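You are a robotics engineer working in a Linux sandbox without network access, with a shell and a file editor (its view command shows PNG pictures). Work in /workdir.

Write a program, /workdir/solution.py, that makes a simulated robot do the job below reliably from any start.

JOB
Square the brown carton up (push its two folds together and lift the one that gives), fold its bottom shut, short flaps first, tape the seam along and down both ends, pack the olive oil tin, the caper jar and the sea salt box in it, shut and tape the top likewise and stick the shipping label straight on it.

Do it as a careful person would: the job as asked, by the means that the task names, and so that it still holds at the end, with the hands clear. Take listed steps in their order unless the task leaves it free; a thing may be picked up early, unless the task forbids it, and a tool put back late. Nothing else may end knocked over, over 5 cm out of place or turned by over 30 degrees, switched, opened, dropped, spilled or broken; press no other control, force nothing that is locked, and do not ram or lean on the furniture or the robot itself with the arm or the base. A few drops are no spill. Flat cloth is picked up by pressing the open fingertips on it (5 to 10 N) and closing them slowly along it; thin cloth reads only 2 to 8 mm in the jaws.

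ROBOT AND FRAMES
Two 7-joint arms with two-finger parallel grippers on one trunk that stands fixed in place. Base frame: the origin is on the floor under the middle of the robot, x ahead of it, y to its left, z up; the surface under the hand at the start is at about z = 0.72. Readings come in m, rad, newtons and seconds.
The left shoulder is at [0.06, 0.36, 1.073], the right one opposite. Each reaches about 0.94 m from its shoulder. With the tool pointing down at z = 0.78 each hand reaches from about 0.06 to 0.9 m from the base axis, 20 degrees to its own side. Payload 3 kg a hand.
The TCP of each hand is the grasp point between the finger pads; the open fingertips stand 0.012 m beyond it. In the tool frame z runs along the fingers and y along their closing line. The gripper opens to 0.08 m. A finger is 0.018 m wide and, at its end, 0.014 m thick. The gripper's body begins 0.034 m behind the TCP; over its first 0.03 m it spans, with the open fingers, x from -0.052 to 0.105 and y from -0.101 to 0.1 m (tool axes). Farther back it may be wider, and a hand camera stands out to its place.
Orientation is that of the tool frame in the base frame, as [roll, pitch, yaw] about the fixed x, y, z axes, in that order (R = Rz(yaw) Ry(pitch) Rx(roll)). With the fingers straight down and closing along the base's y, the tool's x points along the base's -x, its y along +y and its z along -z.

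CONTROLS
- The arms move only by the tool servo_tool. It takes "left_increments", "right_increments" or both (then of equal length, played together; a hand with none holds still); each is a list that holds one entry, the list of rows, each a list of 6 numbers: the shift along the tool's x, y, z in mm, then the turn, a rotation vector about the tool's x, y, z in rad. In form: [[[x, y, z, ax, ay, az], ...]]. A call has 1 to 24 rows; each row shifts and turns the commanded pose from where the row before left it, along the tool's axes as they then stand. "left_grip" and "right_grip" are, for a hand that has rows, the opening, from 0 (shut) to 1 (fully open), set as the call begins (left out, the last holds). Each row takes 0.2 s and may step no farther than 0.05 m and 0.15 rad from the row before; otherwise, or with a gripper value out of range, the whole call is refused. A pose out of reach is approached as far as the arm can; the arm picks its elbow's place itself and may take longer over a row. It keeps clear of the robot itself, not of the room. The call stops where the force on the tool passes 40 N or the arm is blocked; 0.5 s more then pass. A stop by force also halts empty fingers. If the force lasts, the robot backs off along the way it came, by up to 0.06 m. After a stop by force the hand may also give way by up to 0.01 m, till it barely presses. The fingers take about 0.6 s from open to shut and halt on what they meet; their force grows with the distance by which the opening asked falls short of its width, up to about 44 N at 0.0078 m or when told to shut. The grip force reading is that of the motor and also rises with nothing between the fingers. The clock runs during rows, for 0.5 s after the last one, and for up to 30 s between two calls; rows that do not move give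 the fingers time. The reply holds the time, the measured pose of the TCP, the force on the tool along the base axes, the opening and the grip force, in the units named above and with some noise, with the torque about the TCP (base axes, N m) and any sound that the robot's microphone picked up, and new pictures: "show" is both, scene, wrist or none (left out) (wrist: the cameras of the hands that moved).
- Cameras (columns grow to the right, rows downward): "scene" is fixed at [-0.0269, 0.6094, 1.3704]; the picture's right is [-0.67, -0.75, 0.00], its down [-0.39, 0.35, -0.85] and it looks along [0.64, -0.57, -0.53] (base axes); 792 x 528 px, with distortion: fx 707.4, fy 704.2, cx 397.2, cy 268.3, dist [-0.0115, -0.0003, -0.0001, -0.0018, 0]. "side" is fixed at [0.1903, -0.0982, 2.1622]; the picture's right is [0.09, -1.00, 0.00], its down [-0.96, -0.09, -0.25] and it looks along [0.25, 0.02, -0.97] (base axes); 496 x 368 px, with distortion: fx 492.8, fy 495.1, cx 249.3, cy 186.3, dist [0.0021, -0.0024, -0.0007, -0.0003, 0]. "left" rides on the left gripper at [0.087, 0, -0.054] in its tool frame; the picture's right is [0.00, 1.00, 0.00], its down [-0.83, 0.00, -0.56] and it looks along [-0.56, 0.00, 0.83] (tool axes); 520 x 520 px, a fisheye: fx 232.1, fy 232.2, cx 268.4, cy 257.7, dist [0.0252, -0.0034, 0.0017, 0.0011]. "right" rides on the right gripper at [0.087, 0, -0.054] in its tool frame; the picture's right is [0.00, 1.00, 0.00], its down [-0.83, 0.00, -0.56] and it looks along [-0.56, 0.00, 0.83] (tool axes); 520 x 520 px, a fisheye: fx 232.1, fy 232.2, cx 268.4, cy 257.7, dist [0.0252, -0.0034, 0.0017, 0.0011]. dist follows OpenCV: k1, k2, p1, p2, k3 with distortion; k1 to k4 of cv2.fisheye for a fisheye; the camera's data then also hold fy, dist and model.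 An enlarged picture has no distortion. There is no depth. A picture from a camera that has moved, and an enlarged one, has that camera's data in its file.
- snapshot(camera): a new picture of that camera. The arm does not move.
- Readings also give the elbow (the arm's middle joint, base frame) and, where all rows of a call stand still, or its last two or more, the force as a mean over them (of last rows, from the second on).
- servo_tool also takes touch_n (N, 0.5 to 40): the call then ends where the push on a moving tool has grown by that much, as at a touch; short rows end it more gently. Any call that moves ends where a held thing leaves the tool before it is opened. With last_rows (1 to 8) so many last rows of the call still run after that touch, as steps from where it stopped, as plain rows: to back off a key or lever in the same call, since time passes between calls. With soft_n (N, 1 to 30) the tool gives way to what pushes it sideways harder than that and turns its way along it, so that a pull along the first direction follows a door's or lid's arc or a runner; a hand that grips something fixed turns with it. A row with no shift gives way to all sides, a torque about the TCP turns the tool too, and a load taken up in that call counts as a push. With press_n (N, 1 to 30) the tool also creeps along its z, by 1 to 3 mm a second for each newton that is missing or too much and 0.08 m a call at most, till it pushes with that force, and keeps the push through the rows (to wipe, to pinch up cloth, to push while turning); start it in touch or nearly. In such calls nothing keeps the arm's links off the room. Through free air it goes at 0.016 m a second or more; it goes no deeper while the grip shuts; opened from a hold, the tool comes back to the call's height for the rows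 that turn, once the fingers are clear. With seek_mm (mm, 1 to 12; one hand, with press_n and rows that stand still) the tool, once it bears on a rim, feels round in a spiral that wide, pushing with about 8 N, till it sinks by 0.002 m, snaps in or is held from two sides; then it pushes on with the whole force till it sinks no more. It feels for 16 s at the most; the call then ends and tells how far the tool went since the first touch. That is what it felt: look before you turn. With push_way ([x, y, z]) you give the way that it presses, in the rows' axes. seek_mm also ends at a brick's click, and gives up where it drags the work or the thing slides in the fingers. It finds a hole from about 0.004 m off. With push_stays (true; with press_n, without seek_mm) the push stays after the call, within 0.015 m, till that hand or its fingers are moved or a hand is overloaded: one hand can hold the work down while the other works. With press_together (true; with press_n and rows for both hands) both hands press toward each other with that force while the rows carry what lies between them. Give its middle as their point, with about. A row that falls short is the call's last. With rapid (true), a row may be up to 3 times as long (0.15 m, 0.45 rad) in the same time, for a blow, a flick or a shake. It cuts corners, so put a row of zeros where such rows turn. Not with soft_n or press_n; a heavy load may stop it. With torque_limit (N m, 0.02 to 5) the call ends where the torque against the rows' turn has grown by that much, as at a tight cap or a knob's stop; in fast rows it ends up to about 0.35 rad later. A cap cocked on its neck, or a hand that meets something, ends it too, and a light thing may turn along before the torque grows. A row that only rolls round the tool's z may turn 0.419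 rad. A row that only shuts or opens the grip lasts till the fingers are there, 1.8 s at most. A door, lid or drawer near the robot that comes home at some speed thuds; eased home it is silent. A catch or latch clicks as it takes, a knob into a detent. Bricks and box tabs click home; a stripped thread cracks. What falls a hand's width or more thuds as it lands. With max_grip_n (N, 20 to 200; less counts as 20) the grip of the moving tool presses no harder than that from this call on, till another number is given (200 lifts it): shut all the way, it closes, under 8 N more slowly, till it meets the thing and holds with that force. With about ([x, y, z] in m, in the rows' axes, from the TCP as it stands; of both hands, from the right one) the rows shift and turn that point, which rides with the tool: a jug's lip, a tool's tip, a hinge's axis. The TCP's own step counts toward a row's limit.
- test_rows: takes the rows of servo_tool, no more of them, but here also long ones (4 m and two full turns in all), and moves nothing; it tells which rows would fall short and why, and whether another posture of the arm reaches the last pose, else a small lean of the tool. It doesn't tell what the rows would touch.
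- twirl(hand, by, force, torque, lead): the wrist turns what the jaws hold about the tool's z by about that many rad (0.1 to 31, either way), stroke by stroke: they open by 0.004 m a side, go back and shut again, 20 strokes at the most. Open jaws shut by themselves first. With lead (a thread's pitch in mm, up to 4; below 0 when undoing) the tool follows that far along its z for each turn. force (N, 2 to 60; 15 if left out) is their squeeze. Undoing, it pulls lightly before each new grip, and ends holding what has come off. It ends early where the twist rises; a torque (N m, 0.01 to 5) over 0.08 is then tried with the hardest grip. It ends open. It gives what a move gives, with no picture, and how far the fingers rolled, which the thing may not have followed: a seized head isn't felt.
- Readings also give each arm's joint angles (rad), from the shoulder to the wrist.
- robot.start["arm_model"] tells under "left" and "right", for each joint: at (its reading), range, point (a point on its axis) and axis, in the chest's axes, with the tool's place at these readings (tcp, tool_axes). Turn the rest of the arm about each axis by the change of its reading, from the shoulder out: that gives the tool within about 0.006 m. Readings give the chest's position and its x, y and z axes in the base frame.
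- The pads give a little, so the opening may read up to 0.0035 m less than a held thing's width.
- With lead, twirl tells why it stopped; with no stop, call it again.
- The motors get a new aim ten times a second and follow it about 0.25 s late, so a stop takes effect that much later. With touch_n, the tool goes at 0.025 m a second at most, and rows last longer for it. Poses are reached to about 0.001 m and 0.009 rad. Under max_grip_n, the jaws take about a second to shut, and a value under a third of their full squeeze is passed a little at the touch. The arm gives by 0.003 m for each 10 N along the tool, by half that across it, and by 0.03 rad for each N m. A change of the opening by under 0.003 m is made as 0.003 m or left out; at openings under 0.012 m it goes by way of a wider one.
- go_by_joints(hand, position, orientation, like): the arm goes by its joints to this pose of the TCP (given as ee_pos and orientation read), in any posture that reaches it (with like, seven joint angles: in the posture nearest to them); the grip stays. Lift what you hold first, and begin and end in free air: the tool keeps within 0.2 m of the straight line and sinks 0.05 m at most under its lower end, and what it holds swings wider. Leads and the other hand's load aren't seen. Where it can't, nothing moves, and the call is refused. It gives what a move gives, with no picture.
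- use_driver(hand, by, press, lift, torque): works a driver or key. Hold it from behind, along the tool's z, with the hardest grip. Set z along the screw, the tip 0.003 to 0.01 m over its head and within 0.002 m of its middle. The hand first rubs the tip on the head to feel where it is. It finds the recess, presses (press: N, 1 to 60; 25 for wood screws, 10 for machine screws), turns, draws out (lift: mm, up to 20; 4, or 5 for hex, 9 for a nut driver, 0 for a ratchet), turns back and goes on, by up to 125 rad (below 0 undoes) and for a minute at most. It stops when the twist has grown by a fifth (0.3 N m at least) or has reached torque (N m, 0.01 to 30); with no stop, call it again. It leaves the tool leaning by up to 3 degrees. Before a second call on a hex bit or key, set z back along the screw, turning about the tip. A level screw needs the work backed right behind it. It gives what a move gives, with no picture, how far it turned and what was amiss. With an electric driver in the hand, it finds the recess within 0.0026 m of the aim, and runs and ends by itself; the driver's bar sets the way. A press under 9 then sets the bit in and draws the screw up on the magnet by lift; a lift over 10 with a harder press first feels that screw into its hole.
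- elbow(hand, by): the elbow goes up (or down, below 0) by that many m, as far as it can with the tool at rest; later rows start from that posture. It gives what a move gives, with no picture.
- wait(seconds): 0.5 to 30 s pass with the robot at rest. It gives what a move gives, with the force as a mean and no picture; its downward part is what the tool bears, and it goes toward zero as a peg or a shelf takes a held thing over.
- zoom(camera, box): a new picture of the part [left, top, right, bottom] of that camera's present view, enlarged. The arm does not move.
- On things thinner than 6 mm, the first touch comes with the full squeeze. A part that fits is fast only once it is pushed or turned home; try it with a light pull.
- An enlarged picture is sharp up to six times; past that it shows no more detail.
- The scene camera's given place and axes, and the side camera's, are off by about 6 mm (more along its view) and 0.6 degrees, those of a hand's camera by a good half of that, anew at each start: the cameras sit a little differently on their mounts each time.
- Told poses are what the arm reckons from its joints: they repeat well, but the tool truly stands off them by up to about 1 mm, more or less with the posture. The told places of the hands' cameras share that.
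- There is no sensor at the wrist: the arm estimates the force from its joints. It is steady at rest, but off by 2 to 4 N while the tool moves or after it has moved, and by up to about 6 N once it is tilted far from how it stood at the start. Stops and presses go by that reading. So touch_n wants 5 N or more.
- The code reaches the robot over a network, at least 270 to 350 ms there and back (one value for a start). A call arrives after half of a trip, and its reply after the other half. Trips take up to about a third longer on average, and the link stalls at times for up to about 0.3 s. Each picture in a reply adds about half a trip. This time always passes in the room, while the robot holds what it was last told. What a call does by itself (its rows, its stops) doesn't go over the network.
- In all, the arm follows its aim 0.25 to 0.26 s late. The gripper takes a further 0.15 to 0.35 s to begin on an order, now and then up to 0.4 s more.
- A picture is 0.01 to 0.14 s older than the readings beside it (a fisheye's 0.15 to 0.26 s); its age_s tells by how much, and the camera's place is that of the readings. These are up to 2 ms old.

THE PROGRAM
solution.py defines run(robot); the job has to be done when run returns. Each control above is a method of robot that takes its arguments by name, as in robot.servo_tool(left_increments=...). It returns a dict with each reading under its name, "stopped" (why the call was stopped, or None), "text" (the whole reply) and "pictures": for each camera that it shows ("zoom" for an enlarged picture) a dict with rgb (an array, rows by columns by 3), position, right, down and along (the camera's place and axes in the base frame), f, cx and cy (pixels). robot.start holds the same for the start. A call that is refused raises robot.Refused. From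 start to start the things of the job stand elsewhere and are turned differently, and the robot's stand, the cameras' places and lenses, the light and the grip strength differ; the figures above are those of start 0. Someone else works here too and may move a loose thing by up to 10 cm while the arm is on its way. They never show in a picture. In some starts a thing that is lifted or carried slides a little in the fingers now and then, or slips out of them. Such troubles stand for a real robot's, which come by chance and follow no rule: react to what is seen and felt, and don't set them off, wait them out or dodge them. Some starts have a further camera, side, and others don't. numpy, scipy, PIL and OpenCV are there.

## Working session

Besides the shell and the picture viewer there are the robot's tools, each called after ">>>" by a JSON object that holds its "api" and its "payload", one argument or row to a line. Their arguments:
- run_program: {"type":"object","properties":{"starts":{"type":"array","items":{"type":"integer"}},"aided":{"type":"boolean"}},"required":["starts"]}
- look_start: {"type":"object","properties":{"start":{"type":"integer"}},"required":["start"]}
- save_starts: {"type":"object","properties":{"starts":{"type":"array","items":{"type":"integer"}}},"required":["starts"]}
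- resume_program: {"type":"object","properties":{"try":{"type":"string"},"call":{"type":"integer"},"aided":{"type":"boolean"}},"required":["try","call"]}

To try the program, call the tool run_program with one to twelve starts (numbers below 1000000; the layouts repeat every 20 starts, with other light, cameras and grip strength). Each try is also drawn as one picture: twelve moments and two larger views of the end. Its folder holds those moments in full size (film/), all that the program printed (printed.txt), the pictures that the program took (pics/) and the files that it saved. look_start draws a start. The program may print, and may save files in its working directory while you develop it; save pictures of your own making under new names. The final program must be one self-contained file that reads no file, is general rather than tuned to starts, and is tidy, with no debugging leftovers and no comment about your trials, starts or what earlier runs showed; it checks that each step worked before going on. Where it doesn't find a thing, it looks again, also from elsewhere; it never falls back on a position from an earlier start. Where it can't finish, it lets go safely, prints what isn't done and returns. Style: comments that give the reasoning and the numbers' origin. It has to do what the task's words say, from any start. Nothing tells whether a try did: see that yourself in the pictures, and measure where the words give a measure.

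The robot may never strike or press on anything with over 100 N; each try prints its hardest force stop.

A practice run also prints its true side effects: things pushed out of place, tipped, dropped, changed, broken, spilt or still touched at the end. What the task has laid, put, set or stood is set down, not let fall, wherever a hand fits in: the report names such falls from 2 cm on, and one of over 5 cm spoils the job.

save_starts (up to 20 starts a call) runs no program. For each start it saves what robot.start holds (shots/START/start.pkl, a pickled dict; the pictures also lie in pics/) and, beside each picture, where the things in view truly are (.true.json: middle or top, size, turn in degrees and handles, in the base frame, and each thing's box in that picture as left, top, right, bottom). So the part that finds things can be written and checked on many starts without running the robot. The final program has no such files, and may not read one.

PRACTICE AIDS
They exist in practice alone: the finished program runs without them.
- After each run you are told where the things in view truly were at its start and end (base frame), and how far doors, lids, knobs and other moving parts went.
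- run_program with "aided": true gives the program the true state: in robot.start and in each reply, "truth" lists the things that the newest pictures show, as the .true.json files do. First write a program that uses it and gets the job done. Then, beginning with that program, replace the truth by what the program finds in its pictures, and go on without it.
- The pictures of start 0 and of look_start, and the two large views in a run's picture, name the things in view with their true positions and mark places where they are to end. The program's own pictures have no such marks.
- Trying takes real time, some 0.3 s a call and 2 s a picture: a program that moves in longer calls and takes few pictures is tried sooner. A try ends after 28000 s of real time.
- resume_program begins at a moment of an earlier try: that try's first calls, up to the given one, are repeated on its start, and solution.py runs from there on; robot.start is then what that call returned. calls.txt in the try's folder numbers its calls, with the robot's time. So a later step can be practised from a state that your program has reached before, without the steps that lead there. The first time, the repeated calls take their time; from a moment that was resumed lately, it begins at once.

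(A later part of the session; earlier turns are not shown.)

```bash
cd /workdir/dev/src; cat a_base.py b_arms.py
```

```text
"""Square a flat carton, tape its bottom, pack it, tape its top and label it.

Everything is found with the two hand cameras, by fitting models made of blocks
to the edges in their pictures. Lengths are in m and angles in degrees. A pose
is a pair (position of the TCP, rotation matrix of the tool) in the base frame.
"""
import collections
import contextlib
import itertools
import math

import cv2
import numpy as np
from scipy.spatial.transform import Rotation

LEFT, RIGHT = 'left', 'right'
HANDS = (LEFT, RIGHT)
SIDE = {LEFT: 1, RIGHT: -1}
X, Y, Z = np.eye(3)

# From the robot's description.
TABLE = 0.72
SHOULDER = {hand: np.array([0.06, 0.36 * SIDE[hand], 1.073]) for hand in HANDS}
TIP = 0.012                                 # fingertips beyond the TCP
OPEN = 0.08
LENS = np.array([0.087, 0.0, -0.054])       # hand camera, in tool axes
GAZE = np.array([-0.562, 0.0, 0.827])

# The carton, measured in rectified pictures: half its inside length and width,
# the height between the hinges of the long flaps, and the board.
HALF_L, HALF_W, HEIGHT = 0.105, 0.07, 0.101
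FLAP, BOARD = 0.0705, 0.0037
SHORT_DROP = 0.004                          # the short flaps hinge that much lower
FLAP_INSET = 0.003                          # a flap is narrower than its wall by this a side
END = HALF_L + BOARD                        # outside of an end wall
RIM_UPRIGHT = TABLE + BOARD / 2 + HEIGHT    # upper hinges when it stands on its shut bottom
RIM_UPENDED = TABLE + FLAP + HEIGHT         # and when it stands on its open flaps

# The goods: length, width and height as they lie, and their colour's name.
TIN, JAR, SALT = 'olive oil tin', 'caper jar', 'sea salt box'
GOODS = {TIN: (0.122, 0.054, 0.04), JAR: (0.052, 0.052, 0.065), SALT: (0.08, 0.054, 0.04)}
LABEL_L, LABEL_W, LABEL_Z = 0.114, 0.076, TABLE + 0.075


class Trouble(Exception):
    """A step did not work out; the message says what was seen or felt."""


# ---------------------------------------------------------------- geometry

def vec(*values):
    return np.array(values, float)


def unit(v):
    v = np.asarray(v, float)
    return v / np.linalg.norm(v, axis=-1, keepdims=True)


def rot(axis, degrees):
    return Rotation.from_rotvec(unit(axis) * math.radians(degrees)).as_matrix()


def frame(z, x):
    """The rotation with this z axis whose x axis lies nearest to x."""
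    z = unit(z)
    x = unit(np.asarray(x, float) - z * np.dot(x, z))
    return np.column_stack([x, np.cross(z, x), z])


def down(yaw):
    """Fingers straight down; at yaw 0 the camera is on the robot's side."""
    return rot(Z, yaw) @ frame(-Z, -X)


def moved(pose, by):
    return pose[0] + by, pose[1]


def raised(pose, by):
    return moved(pose, Z * by)


def backed(pose, by):
    """The pose drawn back along the fingers."""
    return moved(pose, -pose[1][:, 2] * by)


def wrap(angle, middle=0.0, period=360.0):
    return (angle - middle + period / 2) % period - period / 2 + middle


class Place:
    """A level frame: an origin and a turn about the vertical."""

    def __init__(self, x, y, yaw, z=TABLE):
        self.origin, self.yaw, self.axes = vec(x, y, z), float(yaw), rot(Z, yaw)
        self.x, self.y = self.axes[:, 0], self.axes[:, 1]

    def at(self, x, y, z=0.0):
        return self.origin + self.axes @ vec(x, y, z)

    def local(self, points):
        return (np.asarray(points) - self.origin) @ self.axes

    def spread(self, points):
        return self.origin + np.asarray(points) @ self.axes.T

    def level(self, z):
        return Place(*self.origin[:2], self.yaw, z)

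    def shifted(self, x, y, turn=0.0):
        return Place(*self.at(x, y)[:2], self.yaw + turn, self.origin[2])

    @property
    def numbers(self):
        return vec(*self.origin[:2], self.yaw)

    def apart(self, other):
        return float(np.linalg.norm((self.origin - other.origin)[:2]))


# ---------------------------------------------------------------- models
# A model is an array of blocks; a block is a corner and its three edges.

def cuboid(middle, size, axes=np.eye(3)):
    edges = (axes * size).T
    return np.array([[np.asarray(middle) - edges.sum(0) / 2, *edges]])


def disc(middle, radius, thickness, axes=np.eye(3)):
    """Eight bars across one another make a sixteen-sided disc."""
    size = (2 * radius * 0.994, 2 * radius * math.tan(math.pi / 16), thickness)
    return np.vstack([cuboid(middle, size, axes @ rot(Z, 22.5 * k)) for k in range(8)])


def placed(blocks, axes, origin):
    blocks = blocks @ axes.T
    blocks[:, 0] += origin
    return blocks


def carton_blocks(skew, upper, lower):
    """The carton about its middle, x along its length and z along its walls.

    skew shears the +y wall toward +x. upper and lower hold the inward bends of
    the flaps on the walls at +x, +y, -x and -y.
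    """
    shear = vec(math.sin(math.radians(skew)), math.cos(math.radians(skew)), 0) * HALF_W
    corners = [X * HALF_L - shear, X * HALF_L + shear, -X * HALF_L + shear, -X * HALF_L - shear]
    blocks = []
    for k, corner in enumerate(corners):
        span = corners[(k + 1) % 4] - corner
        along = unit(span)
        out = vec(along[1], -along[0], 0)
        half = HEIGHT / 2 - (0 if k % 2 else SHORT_DROP)
        blocks.append([corner - Z * half, span, out * BOARD, Z * 2 * half])
        for up, bend in ((Z, math.radians(upper[k])), (-Z, math.radians(lower[k]))):
            face = out * math.cos(bend) + up * math.sin(bend)
            reach = up * math.cos(bend) - out * math.sin(bend)
            hinge = corner + along * FLAP_INSET + up * half + (out - face) * BOARD / 2
            blocks.append([hinge, span - along * 2 * FLAP_INSET, face * BOARD, reach * FLAP])
    return np.array(blocks)


def lying_carton(p):
    """p: x, y, yaw and the rise of the short walls (2 degrees when flat).

    x, y is the middle of the long wall that lies on the table; yaw points along
    the walls, from the bottom flaps to the top flaps. The fold that gives is on
    the right.
    """
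    rise = math.radians(p[3])
    axes = np.column_stack([-Y, Z, -X])
    middle = vec(0, -HALF_W * math.cos(rise), BOARD + HALF_W * math.sin(rise))
    blocks = placed(carton_blocks(90 - p[3], (0,) * 4, (0,) * 4), axes, middle)
    return placed(blocks, rot(Z, p[2]), vec(p[0], p[1], TABLE))


def standing_carton(rim, lower):
    """The model for p: x, y, yaw, skew and the four upper flaps' bends."""
    def model(p):
        return placed(carton_blocks(p[3], p[4:8], (lower,) * 4), rot(Z, p[2]), vec(p[0], p[1], rim - HEIGHT / 2))
    return model


def carton_on_end(p):
    """p: x, y, yaw of the carton that lies on an end wall, open toward -x, and its flaps' bends."""
    return placed(carton_blocks(0, p[3:7], (90,) * 4), rot(Z, p[2]) @ rot(Y, -90), vec(p[0], p[1], TABLE + END))


# The gun in its own frame: origin in the middle of the handle, x toward the
# nose, z up as it lies on the table. Measured in rectified pictures.
GUN_Z = TABLE + 0.029
GUN_ROLL = vec(0.1215, 0.0255, 0)
GUN_ROLLER, ROLLER_R = vec(0.225, -0.032, 0), 0.012
GUN_RED = np.vstack([cuboid((0, 0, 0), (0.127, 0.02, 0.028)), disc(GUN_ROLL + Z * 0.024, 0.0375, 0.004)])


def gun_model(p):
    return placed(GUN_RED, rot(Z, p[2]), vec(p[0], p[1], GUN_Z))


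def label_model(z):
    """The model for p: x, y and the yaw of the label's length."""
    return lambda p: cuboid((p[0], p[1], z), (LABEL_L, LABEL_W, 0.0004), rot(Z, p[2]))


def good_model(name, size, floor=TABLE):
    """The model for p: x, y, yaw. Of the jar only the lid has a colour of its own."""
    if name == JAR:
        return lambda p: disc((p[0], p[1], floor + size[2] - 0.006), 0.025, 0.012)
    return lambda p: cuboid((p[0], p[1], floor + size[2] / 2), size, rot(Z, p[2]))


# ---------------------------------------------------------------- the arms

EASY_YAW = {LEFT: -80, RIGHT: 60}           # the middle of each wrist's range over the table
CLEAR = 1.1                                 # a TCP this high clears everything on the table
FAST, SLOW, CREEP = 0.045, 0.014, 0.004     # m a row; a hard thing met at SLOW takes some 60 N


def lean_of(turn):
    """The shortest turn that takes fingers pointing down to where these point."""
    axis = np.cross(-Z, turn[:, 2])
    sine = np.linalg.norm(axis)
    return axis * (math.atan2(sine, -turn[2, 2]) / sine if sine > 1e-9 else 0)


def yaw_of(hand, turn):
    level = Rotation.from_rotvec(-lean_of(turn)).as_matrix() @ turn @ down(0).T
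    return wrap(math.degrees(math.atan2(level[1, 0], level[0, 0])), EASY_YAW[hand])


def route(hand, start, end, step=math.inf):
    """Poses from start to end that turn the wrist the way round that its joint allows."""
    yaws, leans = [yaw_of(hand, pose[1]) for pose in (start, end)], [lean_of(pose[1]) for pose in (start, end)]
    turning = abs(yaws[1] - yaws[0]) + math.degrees(np.linalg.norm(leans[1] - leans[0]))
    count = int(max(turning / 7.5, math.dist(start[0], end[0]) / step)) + 1
    return [(start[0] + (end[0] - start[0]) * k,
             Rotation.from_rotvec(leans[0] + (leans[1] - leans[0]) * k).as_matrix()
             @ down(yaws[0] + (yaws[1] - yaws[0]) * k)) for k in np.linspace(0, 1, count + 1)[1:]]


def easy_posture(hand, pose):
    """About the joint angles that reach the pose with the elbow up.

    The arms pick their own postures and drift toward their limits, so they return to this between steps.
    """
    x, y, _ = pose[0] - pose[1][:, 2] * 0.207 - SHOULDER[hand]
    bearing = math.atan2(y, x)
    return [-SIDE[hand] * bearing, 0, 0, 2, 0, 1.1, SIDE[hand] * (math.radians(yaw_of(hand, pose[1])) - bearing)]


# With the gun the right elbow is swung outward, or the forearm would meet the carton and the other arm.
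# This is what that adds to the easy posture, by the arm's model.
WIDE = vec(-1.9, 0.8, 1.9, 0.5, -1, -0.3, 0.7)


def stretch(hand, pose):
    """From the shoulder to the wrist, which lies 0.207 m behind the TCP and 0.088 m to the side; 0.719 m at most."""
    flange = pose[0] - pose[1][:, 2] * 0.207 - SHOULDER[hand]
    along = flange @ pose[1][:, 2]
    return math.hypot(along, math.sqrt(max(flange @ flange - along ** 2, 0)) - 0.088)


def within_reach(hand, pose):
    """The last joint turns 164 degrees either way from a hand yawed by 45 degrees."""
    x, y, _ = pose[0] - pose[1][:, 2] * 0.207 - SHOULDER[hand]
    return stretch(hand, pose) < 0.7 and abs(yaw_of(hand, pose[1]) - math.degrees(math.atan2(y, x)) + 45 * SIDE[hand]) < 155


def elbow_room(hand, point):
    """How much nearer to the shoulder an upright hand could be and still rise: the elbow folds no more at 0.3 m."""
    return float(np.linalg.norm((point - SHOULDER[hand])[:2])) - 0.3


def way_up(hand, pose):
    """Straight up to the clear height, but in or out where the arm's reach ends."""
    limit, way = max(stretch(hand, pose), 0.7), []
    inward = unit((SHOULDER[hand] - pose[0]) * (1, 1, 0)) * 0.003
    for z in np.linspace(pose[0][2], CLEAR, int((CLEAR - pose[0][2]) / FAST) + 2)[1:]:
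        pose = raised(pose, z - pose[0][2])
        while stretch(hand, pose) > limit:
            pose = moved(pose, inward)
        while stretch(hand, pose) < 0.225:
            pose = moved(pose, -inward)
        way.append(pose)
    return way


class Chain:
    """An arm's joints, to foresee its postures: by its readings it follows a tool's way with the least joint motion."""

    def __init__(self, model, chest):
        self.at, self.range, self.axes = np.array(model['at']), np.array(model['range']), unit(model['axis'])
        self.points, self.tool = np.array(model['point']) + chest, (np.array(model['tcp']) + chest, np.array(model['tool_axes']).T)

    def step(self, postures, pose):
        """For each row of joint angles, the least change toward the pose and how far off it is; a radian counts as 0.3 m."""
        turn, shift, points, axes = np.eye(3), np.zeros((len(postures), 3)), [], []
        for point, axis, angles in zip(self.points, self.axes, (postures - self.at).T):
            points.append(turn @ point + shift)
            turn = turn @ Rotation.from_rotvec(np.outer(angles, axis)).as_matrix()
            axes.append(turn @ axis)
            shift = points[-1] - turn @ point
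        position, axes = turn @ self.tool[0] + shift, np.stack(axes, 1)
        off = np.hstack([pose[0] - position, 0.3 * Rotation.from_matrix(pose[1] @ (turn @ self.tool[1]).swapaxes(1, 2)).as_rotvec()])
        effects = np.concatenate([np.cross(axes, position[:, None] - np.stack(points, 1)), 0.3 * axes], 2)
        change = effects @ np.linalg.solve(effects.swapaxes(1, 2) @ effects + 1e-4 * np.eye(6), off[..., None])
        return change[..., 0], np.linalg.norm(off, axis=1)

    def follow(self, postures, poses):
        """The postures at the first pose, and how near each then comes to a joint's end."""
        first, room = None, np.inf
        for pose in poses:
            for _ in range(30 if first is None else 8):
                change, off = self.step(postures, pose)
                if off.max() < 0.001:
                    break
                postures = postures + change * 0.1 / np.abs(change).max(1, keepdims=True).clip(0.1)
            spare = np.minimum(postures - self.range[:, 0], self.range[:, 1] - postures).min(1)
            first, room = postures if first is None else first, np.minimum(room, np.where(off < 0.01, spare, -1))
        return first, room


# Changes of posture that about keep the hand in place: the elbow swings round the line from the shoulder to the wrist.
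SWERVES = np.array([(shoulder, lean, -shoulder, 0, wrist, 0, -wrist) for shoulder, lean, wrist
                    in itertools.product((0, 0.6, -0.6, 1.2, -1.2), (0, 0.5, -0.5), (0, 1, -1))])


class Arms:
    """Moves the hands through poses of the base frame and keeps the last readings."""

    def __init__(self, robot):
        self.robot, self.reading, self.heard, self.wide = robot, {}, '', False
        self.call('wait', seconds=0.5)
        self.aim = {hand: self.pose(hand) for hand in HANDS}
        self.left_chain = Chain(robot.start['arm_model'][LEFT], np.array(self.reading['chest position']))

    def call(self, control, **arguments):
        try:
            reply = getattr(self.robot, control)(**arguments)
        except self.robot.Refused as refusal:
            raise Trouble(f'{control} was refused: {refusal}') from None
        self.reading.update(reply)
        self.heard += ''.join(line for line in reply['text'].splitlines() if line.startswith('heard'))
        return reply

    def pose(self, hand):
        return (np.array(self.reading[hand + '_ee_pos']),
                Rotation.from_euler('xyz', self.reading[hand + '_orientation']).as_matrix())

    def opening(self, hand):
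        return self.reading[hand + '_opening']

    def force(self, hand):
        return np.array(self.reading[hand + '_contact_force'])

    def rows(self, hand, poses):
        return [[[*map(float, a[1].T @ (b[0] - a[0]) * 1000), *map(float, Rotation.from_matrix(a[1].T @ b[1]).as_rotvec())]
                 for a, b in zip([self.aim[hand], *poses], poses)]]

    def can(self, hand, poses):
        """Whether the arm would get through these poses, 24 at most."""
        return 'fall short' not in self.call('test_rows', **{hand + '_increments': self.rows(hand, poses)})['text']

    def move(self, step=FAST, turn=0.14, grip=None, rest=0, **options):
        """Take left and/or right through a pose or a list of poses, in straight lines and in step.

        step and turn limit a row, grip is the opening of the moving hands and rest adds still rows.
        """
        ways = {hand: options.pop(hand) for hand in HANDS if hand in options}
        ways = {hand: [self.aim[hand], *(way if isinstance(way, list) else [way])] for hand, way in ways.items()}
        legs = max(len(way) for way in ways.values())
        paths = {hand: [] for hand in ways}
        for leg in range(1, legs):
            spans = {}
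            for hand, way in ways.items():
                start, end = way[min(leg - 1, len(way) - 1)], way[min(leg, len(way) - 1)]
                spans[hand] = start, end[0] - start[0], Rotation.from_matrix(start[1].T @ end[1]).as_rotvec()
            count = max(1, *(math.ceil(max(np.linalg.norm(shift) / step, np.linalg.norm(twist) / turn) - 1e-6)
                             for _, shift, twist in spans.values()))
            for hand, (start, shift, twist) in spans.items():
                paths[hand] += [(start[0] + shift * k, start[1] @ Rotation.from_rotvec(twist * k).as_matrix())
                                for k in np.arange(1, count + 1) / count]
        paths = {hand: path + path[-1:] * rest for hand, path in paths.items()}
        total = max(len(path) for path in paths.values())
        for first in range(0, total, 24):
            arguments = dict(options)
            for hand, path in paths.items():
                arguments[hand + '_increments'] = self.rows(hand, path[first:first + 24])
                if grip is not None:
                    arguments[hand + '_grip'] = min(1.0, grip / OPEN)
            reply = self.call('servo_tool', **arguments)
            short = 'out of reach' in reply['text']
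            for hand, path in paths.items():
                # After a stop or a row that fell short the robot goes on from where it is.
                self.aim[hand] = self.pose(hand) if reply['stopped'] or short else path[first:first + 24][-1]
            if short or (reply['stopped'] and 'touch_n' not in options):
                raise Trouble(reply['stopped'] or 'a pose was out of reach')
            if reply['stopped']:
                break
        return reply

    def go(self, **options):
        """Like move, for long ways through free air."""
        for hand in HANDS:
            if hand in options:
                poses = options[hand] if isinstance(options[hand], list) else [options[hand]]
                options[hand] = [p for a, b in zip([self.aim[hand], *poses], poses) for p in route(hand, a, b)]
        return self.move(**options)

    def both(self, poses, values, **options):
        """Move the left hand through poses(1, value) and the right through poses(-1, value)."""
        return self.move(**{hand: [poses(SIDE[hand], value) for value in values] for hand in HANDS}, **options)

    def grip(self, hand, opening, **options):
        """Four still rows cover the fingers' delay and their travel."""
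        self.move(grip=opening, rest=3, **{hand: self.aim[hand]}, **options)
        return self.opening(hand)

    def rise(self, *hands):
        low = {hand: way_up(hand, self.aim[hand]) for hand in hands if self.aim[hand][0][2] < CLEAR - 0.02}
        if low:
            self.move(**low)

    def by_joints(self, hand, pose, like):
        try:
            self.call('go_by_joints', hand=hand, position=[*map(float, pose[0])], like=[*map(float, like)],
                      orientation=[*map(float, Rotation.from_matrix(pose[1]).as_euler('xyz'))])
            self.aim[hand] = self.pose(hand)
        except Trouble:
            self.go(**{hand: pose})

    def escape(self, hand):
        """Rise; an arm that is held by its joints' ends does so with its hand turning upright."""
        try:
            self.rise(hand)
        except Trouble:
            upright = way_up(hand, (self.aim[hand][0], down(yaw_of(hand, self.aim[hand][1]))))[-1]
            self.by_joints(hand, upright, self.reading[hand + '_joint angles'])

    def ease(self, hand, pose, wide=False):
        """Go to a high pose in an easy posture. The right elbow swings out or back far from the other arm."""
        self.rise(hand)
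        if hand == RIGHT and wide != self.wide:
            aside, self.wide = (vec(0.56, -0.6, CLEAR), down(0)), wide
            self.by_joints(hand, aside, easy_posture(hand, aside))
        self.by_joints(hand, pose, easy_posture(hand, pose) + WIDE * wide)

    def ready(self, poses):
        """The left arm works across the robot and leaning back, where it can run into its joints' ends.

        So before it goes through these poses it takes the nearest posture from which it stays 0.2 rad off them.
        """
        self.rise(LEFT)
        way, present = [self.aim[LEFT]], np.array(self.reading['left_joint angles'])
        for pose in poses:
            way += route(LEFT, way[-1], pose, 0.03)
        starts, room = self.left_chain.follow(present + SWERVES, way)
        best = np.argmax(np.minimum(room, 0.2) - 0.04 * np.linalg.norm(starts - present, axis=1))
        if best:
            self.by_joints(LEFT, self.aim[LEFT], starts[best])

    def park(self, hand):
        """Out of the other arm's way."""
        self.ease(hand, (vec(0.45, 0.25, CLEAR), down(-60)) if hand == LEFT else (vec(0.45, -0.65, CLEAR), down(20)))
```

```bash
cd /workdir/dev/src; sed -n 1,400p f_job.py
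```

```text
# ---------------------------------------------------------------- the job

# The ways that the carton stands, in their order: its model, the height of its Place, how far the
# numbers of its shape (rise, or skew and bends) may be from what is expected, and the shapes that it rests in.
Posture = collections.namedtuple('Posture', 'model z spread shapes')
SHUT = (0, 90, 90, 90, 90)
POSTURES = {'lying': Posture(lying_carton, TABLE, (8,), ((2,), (22,), (40,), (59,))),
            'upended': Posture(standing_carton(RIM_UPENDED, 0), RIM_UPENDED, (6, 15, 10, 15, 10),
                               ((31, 0, 0, 0, 0), (0, 82, 0, 82, 0), (0, 88, 45, 88, 45), SHUT)),
            'on end': Posture(carton_on_end, TABLE + END, (4, 4, 4, 4), ((0, 0, 0, 0),)),
            'upright': Posture(standing_carton(RIM_UPRIGHT, 90), RIM_UPRIGHT, (2, 15, 10, 15, 10),
                               ((0, 0, 0, 0, 0), (0, 0, -77, 0, -77), (0, 55, 0, 55, 0), (0, 60, 25, 60, 25), SHUT))}
TRIES = 4


class Job:
    def __init__(self, robot):
        self.arms, self.clouds, self.eyes = Arms(robot), Clouds(), {}
        self.room = self.posture = self.box = self.shape = self.last_views = None
        self.station = self.packing_place = self.wanted = None
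        self.put_back = None                    # while something is held: how to be rid of it safely
        self.doubted = None                     # where the carton stood when it last seemed to have moved

    # ------------------------------------------------------------ troubles

    def do(self, name, step):
        """Do a step; after a trouble, let go, look where things are now and do it again from there."""
        postures = list(POSTURES)[list(POSTURES).index(self.posture):][:2] if self.posture else []
        self.doubted = None
        for attempt in range(TRIES):
            try:
                if attempt and postures:
                    self.find_carton(postures)
                return step()
            except Trouble as trouble:
                print(f'{name}: {trouble}')
                self.let_go()
        raise Trouble(f'{name} failed {TRIES} times')

    def let_go(self):
        arms = self.arms
        put_back, self.put_back = self.put_back, None
        try:
            if put_back:
                put_back()
        except Trouble:
            self.set_down(*(hand for hand in HANDS if arms.reading[hand + '_finger_force'] > 10))
        for hand in HANDS:
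            with contextlib.suppress(Trouble):
                if arms.aim[hand][0][2] < CLEAR - 0.1:
                    arms.move(**{hand: backed(arms.aim[hand], 0.05)}, step=0.01)
        # One arm may be in the other's way till it has risen itself.
        for way_out, hand in itertools.product((arms.rise, arms.escape), HANDS):
            with contextlib.suppress(Trouble):
                way_out(hand)

    def set_down(self, *hands):
        """Lower what these hands hold till it bears on something, and open them."""
        arms = self.arms
        with contextlib.suppress(Trouble):
            if hands:
                drop = TABLE + 0.02 - min(arms.aim[hand][0][2] for hand in hands)
                arms.move(**{hand: raised(arms.aim[hand], drop) for hand in hands}, step=0.005, touch_n=7)
        for hand in hands:
            arms.grip(hand, min(OPEN, arms.opening(hand) + 0.025))

    # ------------------------------------------------------------ looking

    def view(self, hand):
        picture = self.arms.call('snapshot', camera=hand)['pictures'][hand]
        if hand not in self.eyes:
            self.eyes[hand] = Eye(picture['rgb'])
        return View(picture, self.eyes[hand])

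    def views_round(self, point, hands=HANDS):
        """Pictures of a point from the left and from the right; the hand that is over it makes way first."""
        self.arms.rise(*hands)
        for hand in sorted(hands, key=lambda hand: math.dist(self.arms.aim[hand][0][:2], point[:2])):
            self.arms.ease(hand, vantage(point, 35 + 90 * SIDE[hand]))
        return [self.view(hand) for hand in hands]

    def seek(self, what, find, hand, near, wide=False):
        """find(views) from over the place where a thing was, and failing that from higher up and other sides."""
        bearing = math.degrees(math.atan2(*(SHOULDER[hand] - near)[1::-1]))
        for turn, out, up in ((0, 0.06, 0.24), (0, 0.12, 0.4), (60, 0.1, 0.36), (-60, 0.1, 0.36)):
            pose = vantage(vec(*near[:2], TABLE), bearing + turn, out, up, lean=0)
            while not within_reach(hand, pose) and out < 0.4:
                out += 0.02
                pose = vantage(vec(*near[:2], TABLE), bearing + turn, out, up, lean=0)
            with contextlib.suppress(Trouble):
                self.arms.ease(hand, pose, wide)
            view = self.view(hand)
            place = find([view])
            if place:
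                return place, view
        raise Trouble(f'the {what} is nowhere to be seen')

    def expect(self, posture, place, shape):
        self.posture, self.box, self.shape = posture, place.level(POSTURES[posture].z), vec(*shape)

    def carton_blocks(self):
        return POSTURES[self.posture].model(vec(*self.box.numbers, *self.shape))

    def carton_solid(self):
        corners = self.box.local(dots(self.carton_blocks(), 1))
        low, high = corners.min(0), corners.max(0)
        return prism(self.box.shifted(*(low + high)[:2] / 2), *(high - low)[:2] / 2, self.box.origin[2] + high[2])

    def locate(self, posture, guess, views):
        # Shut flaps show no edges of their own, and those of the tape would mislead them.
        spread = np.where(guess[3:] > 89, 0.01, posture.spread)
        return fit(posture.model, guess, (0.02, 0.02, 5, *spread), views, 'card', reaches=(16, 12, 8, 5, 3, 2, 2))

    def see_carton(self, hands=HANDS, views=None):
        """Measure the carton, which has to be about as expected; returns the views."""
        corners = dots(self.carton_blocks(), 1)
        views = views or self.views_round(vec(*corners.mean(0)[:2], np.clip(corners[:, 2].max(), TABLE + 0.05, RIM_UPENDED)), hands)
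        numbers, agree = self.locate(POSTURES[self.posture], vec(*self.box.numbers, *self.shape), views)
        if agree < 0.43:
            raise Trouble('the carton is not as expected')
        self.expect(self.posture, Place(*numbers[:3]), numbers[3:])
        self.last_views = views
        return views

    def find_carton(self, postures):
        """Search for the carton in these postures: round where it was, then round the middle of the table."""
        room = self.room
        for near in (self.box, Place(room.front + 0.2, (room.left + room.right) / 2, self.box.yaw)):
            views = self.views_round(vec(*near.origin[:2], RIM_UPENDED))
            found = [(*self.locate(POSTURES[name], guess, views), name) for name in postures for shape in POSTURES[name].shapes
                     for guess in (vec(*near.numbers, *shape), *likeliest(POSTURES[name].model, shape, near, views))]
            numbers, agree, name = max(found, key=lambda result: result[1])
            if agree > 0.45:
                self.expect(name, Place(*numbers[:3]), numbers[3:])
                self.see_carton()
                return
        raise Trouble('the carton is nowhere to be seen')

    def check_carton(self, *hands):
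        """Look from where these hands are: someone may have moved the carton while they were on their way.

        So near, a picture shows little of it. A doubt is therefore raised only once for a place, which is then measured anew.
        """
        views, expected = [self.view(hand) for hand in hands], vec(*self.box.numbers, *self.shape)
        numbers, agree = fit(POSTURES[self.posture].model, expected, (0.01, 0.01, 3, *np.ones_like(self.shape)),
                             views, 'card', reaches=(12, 6, 3, 2))
        shifted = agree > 0.45 and Place(*numbers[:3]).apart(self.box) > 0.008
        if shifted or agree < 0.33 or bare_share(self.carton_blocks(), views) > 0.3:
            if not self.doubted or self.doubted.apart(self.box) > 0.004:
                self.doubted = self.box
                raise Trouble('the carton seems to have been moved')

    def hover(self, grip, **poses):
        self.arms.go(grip=grip, rest=1, **poses)
        self.check_carton(*poses)

    def survey(self):
        arms = self.arms
        arms.go(left=(vec(0.55, 0.1, 1.2), down(0)), right=(vec(0.55, -0.4, 1.2), down(0)), grip=OPEN, rest=1)
        wide = [self.view(hand) for hand in HANDS]
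        self.room = room = Room(*find_table(wide))
        middle = vec(room.front + 0.2, (room.left + room.right) / 2, TABLE)
        flat = (find_flat_carton(wide[:1], room.on_table) or find_flat_carton(wide[1:], room.on_table)
                or self.seek('carton', lambda views: find_flat_carton(views, room.on_table), RIGHT, middle)[0])
        # Seen with the hands turned in several ways, the carton tells how the cameras sit on them.
        near = self.views_round(flat.at(0, -HALF_W, 0.05))
        for eye in self.eyes.values():
            eye.mount[:] = 0
        numbers, agree = fit(lying_carton, vec(*flat.numbers, 2), (0.02, 0.02, 5, 0.1), wide + near, 'card', calibrate=True)
        if agree < 0.6:
            raise Trouble('the pictures of the carton do not agree')
        self.expect('lying', Place(*numbers[:3]), numbers[3:])

        def found(what, find, hand, aside):
            place = find(wide[hand == RIGHT:][:1]) or find(wide + near)
            if not place:
                arms.park(LEFT if hand == RIGHT else RIGHT)
                place = self.seek(what, find, hand, middle + vec(0.08, aside, 0))[0]
            return place
        room.gun = found('tape gun', lambda views: find_gun(views, room.on_table), RIGHT, -0.28)
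        room.label = found('label', lambda views: find_label(views, room.on_table), LEFT, 0.15)
        for name in GOODS:
            room.goods[name] = found(name, lambda views: find_good(name, views, room.on_table), LEFT, 0.28)
        room.goods[TIN] = spout_ahead(room.goods[TIN], wide + near)
        room.leaflet = find_leaflet(wide[1], room) or find_leaflet(wide[0], room)
        bottom, top = plan_bottom(room, self.clouds), plan_top(room, self.clouds)
        if bottom.choice is None or top.choice is None:
            raise Trouble('there is no room to tape the carton')
        self.station, self.packing_place = bottom.choice, top.choice
        plans = bottom, top, plan_short_flaps(room, self.clouds, self.station), plan_clamping(room, self.clouds, self.station)
        self.wanted = np.vstack([plan.points for plan in plans if plan.choice])

    # ------------------------------------------------------------ the goods

    def cleared(self, planner, *arguments):
        """The planner's choice, with the goods that are in its way set aside."""
        self.room.stuck = set()
        while True:
            plan = planner(self.room, *arguments)
            if plan.choice is None:
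                raise Trouble(f'there is no room ({planner.__name__})')
            stuck = next((name for name in plan.blocking if not self.set_aside(name, plan.points)), None)
            if not stuck:
                return plan.choice
            self.room.stuck.add(stuck)

    def see_good(self, name):
        goods = self.room.goods
        self.arms.park(RIGHT)
        place, view = self.seek(name, lambda views: find_good(name, views, self.room.on_table), LEFT, goods[name].origin)
        goods[name] = Place(*place.origin[:2], wrap(place.yaw, goods[name].yaw, 180))
        if name == TIN:
            goods[name] = spout_ahead(goods[name], [view])
        return view

    def take(self, name, view, grip, packing):
        """Grip the good that was just found in this view, and lift it off the table."""
        arms, goods = self.arms, self.room.goods
        pose = good_grip(name, goods[name], *grip, packing)
        arms.go(left=raised(pose, 0.2), grip=0.074)
        # Someone may move it while the hand is on its way, so the last look is from 12 mm over it.
        for height in (0.09, PACKING[name].depth + 0.012):
            arms.move(left=raised(pose, height), step=0.02, rest=2)
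            place = refit(good_model(name, GOODS[name]), goods[name], GOOD_TINTS[name], view, self.view(LEFT))
            if not place:
                raise Trouble(f'the {name} has been moved')
            goods[name], pose = place, good_grip(name, place, *grip, packing)
        if arms.move(left=pose, step=CREEP, touch_n=7)['stopped']:
            raise Trouble(f'a finger met something at the {name}')
        self.put_back = lambda: self.put_on_table(name, good_grip(name, place, *grip[:2], 0, packing), CARRY)
        arms.grip(LEFT, 0, max_grip_n=PACKING[name].force)
        arms.move(left=raised(pose, 0.03), step=0.01)
        self.check_held(name)

    def check_held(self, name):
        if abs(self.arms.opening(LEFT) - GOODS[name][1]) > 0.006:
            self.put_back = None
            self.arms.grip(LEFT, 0.074, max_grip_n=200)
            raise Trouble(f'the {name} is not between the fingers')

    def put(self, name, way, height, early):
        """Carry a good over at that height and set it down along way.

        If it has slid in the fingers it touches before the way's end, but by no more than early.
        """
        arms = self.arms
        arms.move(left=raised(arms.aim[LEFT], height - arms.aim[LEFT][0][2]), step=0.03)
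        self.check_held(name)
        arms.go(left=raised(way[0], height - way[0][0][2]), step=0.03, turn=0.1)
        self.check_held(name)
        arms.move(left=way[0], step=0.015, touch_n=12)
        arms.move(left=way[1:], step=CREEP, turn=0.03, touch_n=10)
        self.check_held(name)
        if arms.pose(LEFT)[0][2] > way[-1][0][2] + early:
            arms.move(left=way[0], step=0.01)
            raise Trouble(f'the {name} met something on its way down')
        self.put_back = None
        arms.grip(LEFT, GOODS[name][1] + 0.007, max_grip_n=200)
        arms.move(left=way[0], step=0.01)
        arms.rise(LEFT)

    def put_on_table(self, name, pose, height, early=math.inf):
        self.put(name, [raised(pose, 0.05), raised(pose, 0.001)], height, early)

    def set_aside(self, name, needed):
        """Move a good off the needed points; False if it can't be taken or has nowhere to go."""
        room = self.room
        view = self.see_good(name)
        grip = plan_pick(room, name, self.carton_solid(), False).choice
        spot = grip and plan_parking(room, name, grip, self.carton_solid(), needed, self.wanted, self.packing_place).choice
        if spot:
            self.take(name, view, grip, False)
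            self.put_on_table(name, good_grip(name, spot, *grip[:2], 0, False), TABLE + 0.2, 0.016)
            room.goods[name] = spot
        return bool(spot)

    def pack(self, name):
        room = self.room
        # On a second try it may be in the carton already.
        if not lies_in(name, self.box, self.last_views):
            view = self.see_good(name)
            plan = plan_pick(room, name, open_carton(self.box), True)
            if plan.choice is None or plan.blocking:
                if plan.choice is None:
                    self.set_aside(name, dots(self.carton_blocks()))
                self.cleared(plan_pick, name, open_carton(self.box), True)
                view = self.see_good(name)
                plan = plan_pick(room, name, open_carton(self.box), True)
            if plan.choice is None or plan.blocking:
                raise Trouble(f'the hand does not fit at the {name}')
            self.take(name, view, plan.choice, True)
            box = self.box
            self.put(name, [top_grip(box.shifted(x, 0), TABLE + z, lean) for x, z, lean in PACKING[name].way], CARRY, 0.014)
            # A wall may hide it, but it was held down to the floor, so it is in there unless the carton was elsewhere.
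            views = self.see_carton()
            if self.box.apart(box) > 0.02 and not lies_in(name, self.box, views):
                raise Trouble(f'the {name} is not in the carton')
        del room.goods[name]

    # ------------------------------------------------------------ squaring and turning

    def slide_flat(self):
        """Slide the flat carton, under both hands, to where they fit at its folds."""
        arms = self.arms
        for _ in range(5):
            goal = self.cleared(plan_squaring, self.clouds, self.box)
            flat = self.box
            if goal.apart(flat) < 0.001 and abs(goal.yaw - flat.yaw) < 1:
                return
            stance = self.cleared(plan_sliding, flat, goal)

            def hands(s, at):
                return sliding(at[0], s, stance, at[1])
            self.hover(OPEN, left=hands(1, (flat, 0.1)), right=hands(-1, (flat, 0.1)))
            arms.both(hands, [(flat, 0.02)], step=0.02, rest=1)
            self.check_carton(*HANDS)
            arms.both(hands, [(flat, 0)], step=CREEP, rest=1)
            arms.both(hands, [(place, 0) for place in between(flat, goal, 5)[1:]], step=0.01, turn=0.05, rest=1)
            arms.both(hands, [(goal, 0.02)], step=0.01)
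            self.box = goal
            self.see_carton()
        raise Trouble('the flat carton does not slide')

    def square(self):
        arms = self.arms
        if self.shape[0] < 6:
            self.slide_flat()
        start = self.shape[0]
        if start >= 45:
            return
        flat = self.box.shifted(0, drift(start))

        def hands(s, at):
            return squaring(flat, *at)[s < 0]
        self.hover(0.05, left=raised(hands(1, (start, 0.021)), 0.1), right=raised(hands(-1, (start, 0.021)), 0.1))
        arms.both(lambda s, z: raised(hands(s, (start, 0.021)), z), [0.02], step=0.02, rest=1)
        self.check_carton(*HANDS)
        arms.both(hands, [(start, 0.021)], step=0.005)
        arms.both(hands, [(start, 0)], step=0.002, rest=2)
        # The creases spring back by half, so the walls go to 121 degrees to rest at about 60.
        rises = [rise for rise in (*range(3, 10), *range(10, 71, 2), *range(73, 122, 3)) if rise > start]
        arms.both(hands, [(rise, 0) for rise in (*rises, *range(118, 69, -3), 67, 64, 62, 60)])
        arms.move(left=moved(arms.aim[LEFT], flat.y * 0.02 + Z * 0.01),
                  right=moved(arms.aim[RIGHT], -flat.y * 0.03 - Z * 0.005), step=CREEP)
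        arms.move(left=moved(arms.aim[LEFT], flat.y * 0.02 + Z * 0.15), right=moved(arms.aim[RIGHT], -flat.y * 0.03 + Z * 0.08))
        self.expect('lying', flat.shifted(0, -SQUARE_DRIFT), [59])
        self.see_carton()
        if self.shape[0] < 45:
            raise Trouble('the carton did not rise')

    def pinch_flap(self):
        self.put_back = lambda: self.set_down(LEFT)
        self.arms.grip(LEFT, 0)
        self.check_flap()

    def check_flap(self):
        if not 0.0015 < self.arms.opening(LEFT) < 0.008:
            self.put_back = None
            self.arms.grip(LEFT, 0.03)
            raise Trouble('the flap is not between the fingers')

    def tip_over(self, middle, point, end):
        """Pinch the level flap at point and swing the carton under the hand, from middle to end."""
        arms = self.arms
        arms.park(RIGHT)
        arms.ease(LEFT, (vec(max(point[0] - 0.03, 0.38), max(point[1] + 0.1, -0.1), CLEAR), down(-90)))
        way = quarter_turn(middle, end)
        for back, swing in itertools.product((0.045, 0.037), SWINGS):
            pinch = level_pinch(middle, point, swing)
            before = moved(pinch, -middle.x * back)
            approach = [(before[0] + middle.axes @ vec(-0.02, 0.1, 0.15), rot(middle.y, 40) @ pinch[1]), before]
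            if arms.can(LEFT, [*approach, pinch, *carried(pinch, middle.origin, way)]):
                break
        else:
            raise Trouble('the arm cannot turn the carton from where it is')
        self.hover(0.04, left=approach)
        arms.move(left=pinch, step=SLOW)
        self.pinch_flap()
        poses = carried(pinch, middle.origin, way)
        for part in (poses[:2], poses[2:]):
            arms.move(left=part, step=0.018, turn=0.1)
            self.check_flap()
        arms.move(left=raised(arms.aim[LEFT], -0.011), step=0.003, rest=1)
        self.put_back = None
        arms.grip(LEFT, 0.03)
        arms.move(left=raised(arms.aim[LEFT], 0.05), step=0.02)

    def upend(self):
        if self.posture != 'lying':
            return
        self.square()
        goal = self.cleared(plan_short_flaps, self.clouds, self.station)
        flat, rise = self.box, math.radians(self.shape[0])
        lean = vec(0, -math.cos(rise), math.sin(rise)) * HALF_W
        middle = flat.shifted(0, lean[1]).level(TABLE + BOARD + lean[2])
        point = flat.at(*(2 * lean + vec(0.021 - HEIGHT / 2 - FLAP, 0.017, 1.5 * BOARD)))
        self.tip_over(middle, point, goal.shifted(0, 0, -90).level(RIM_UPENDED - HEIGHT / 2))
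        self.expect('upended', goal, [90 - self.shape[0], 0, 0, 0, 0])
        self.see_carton()
```

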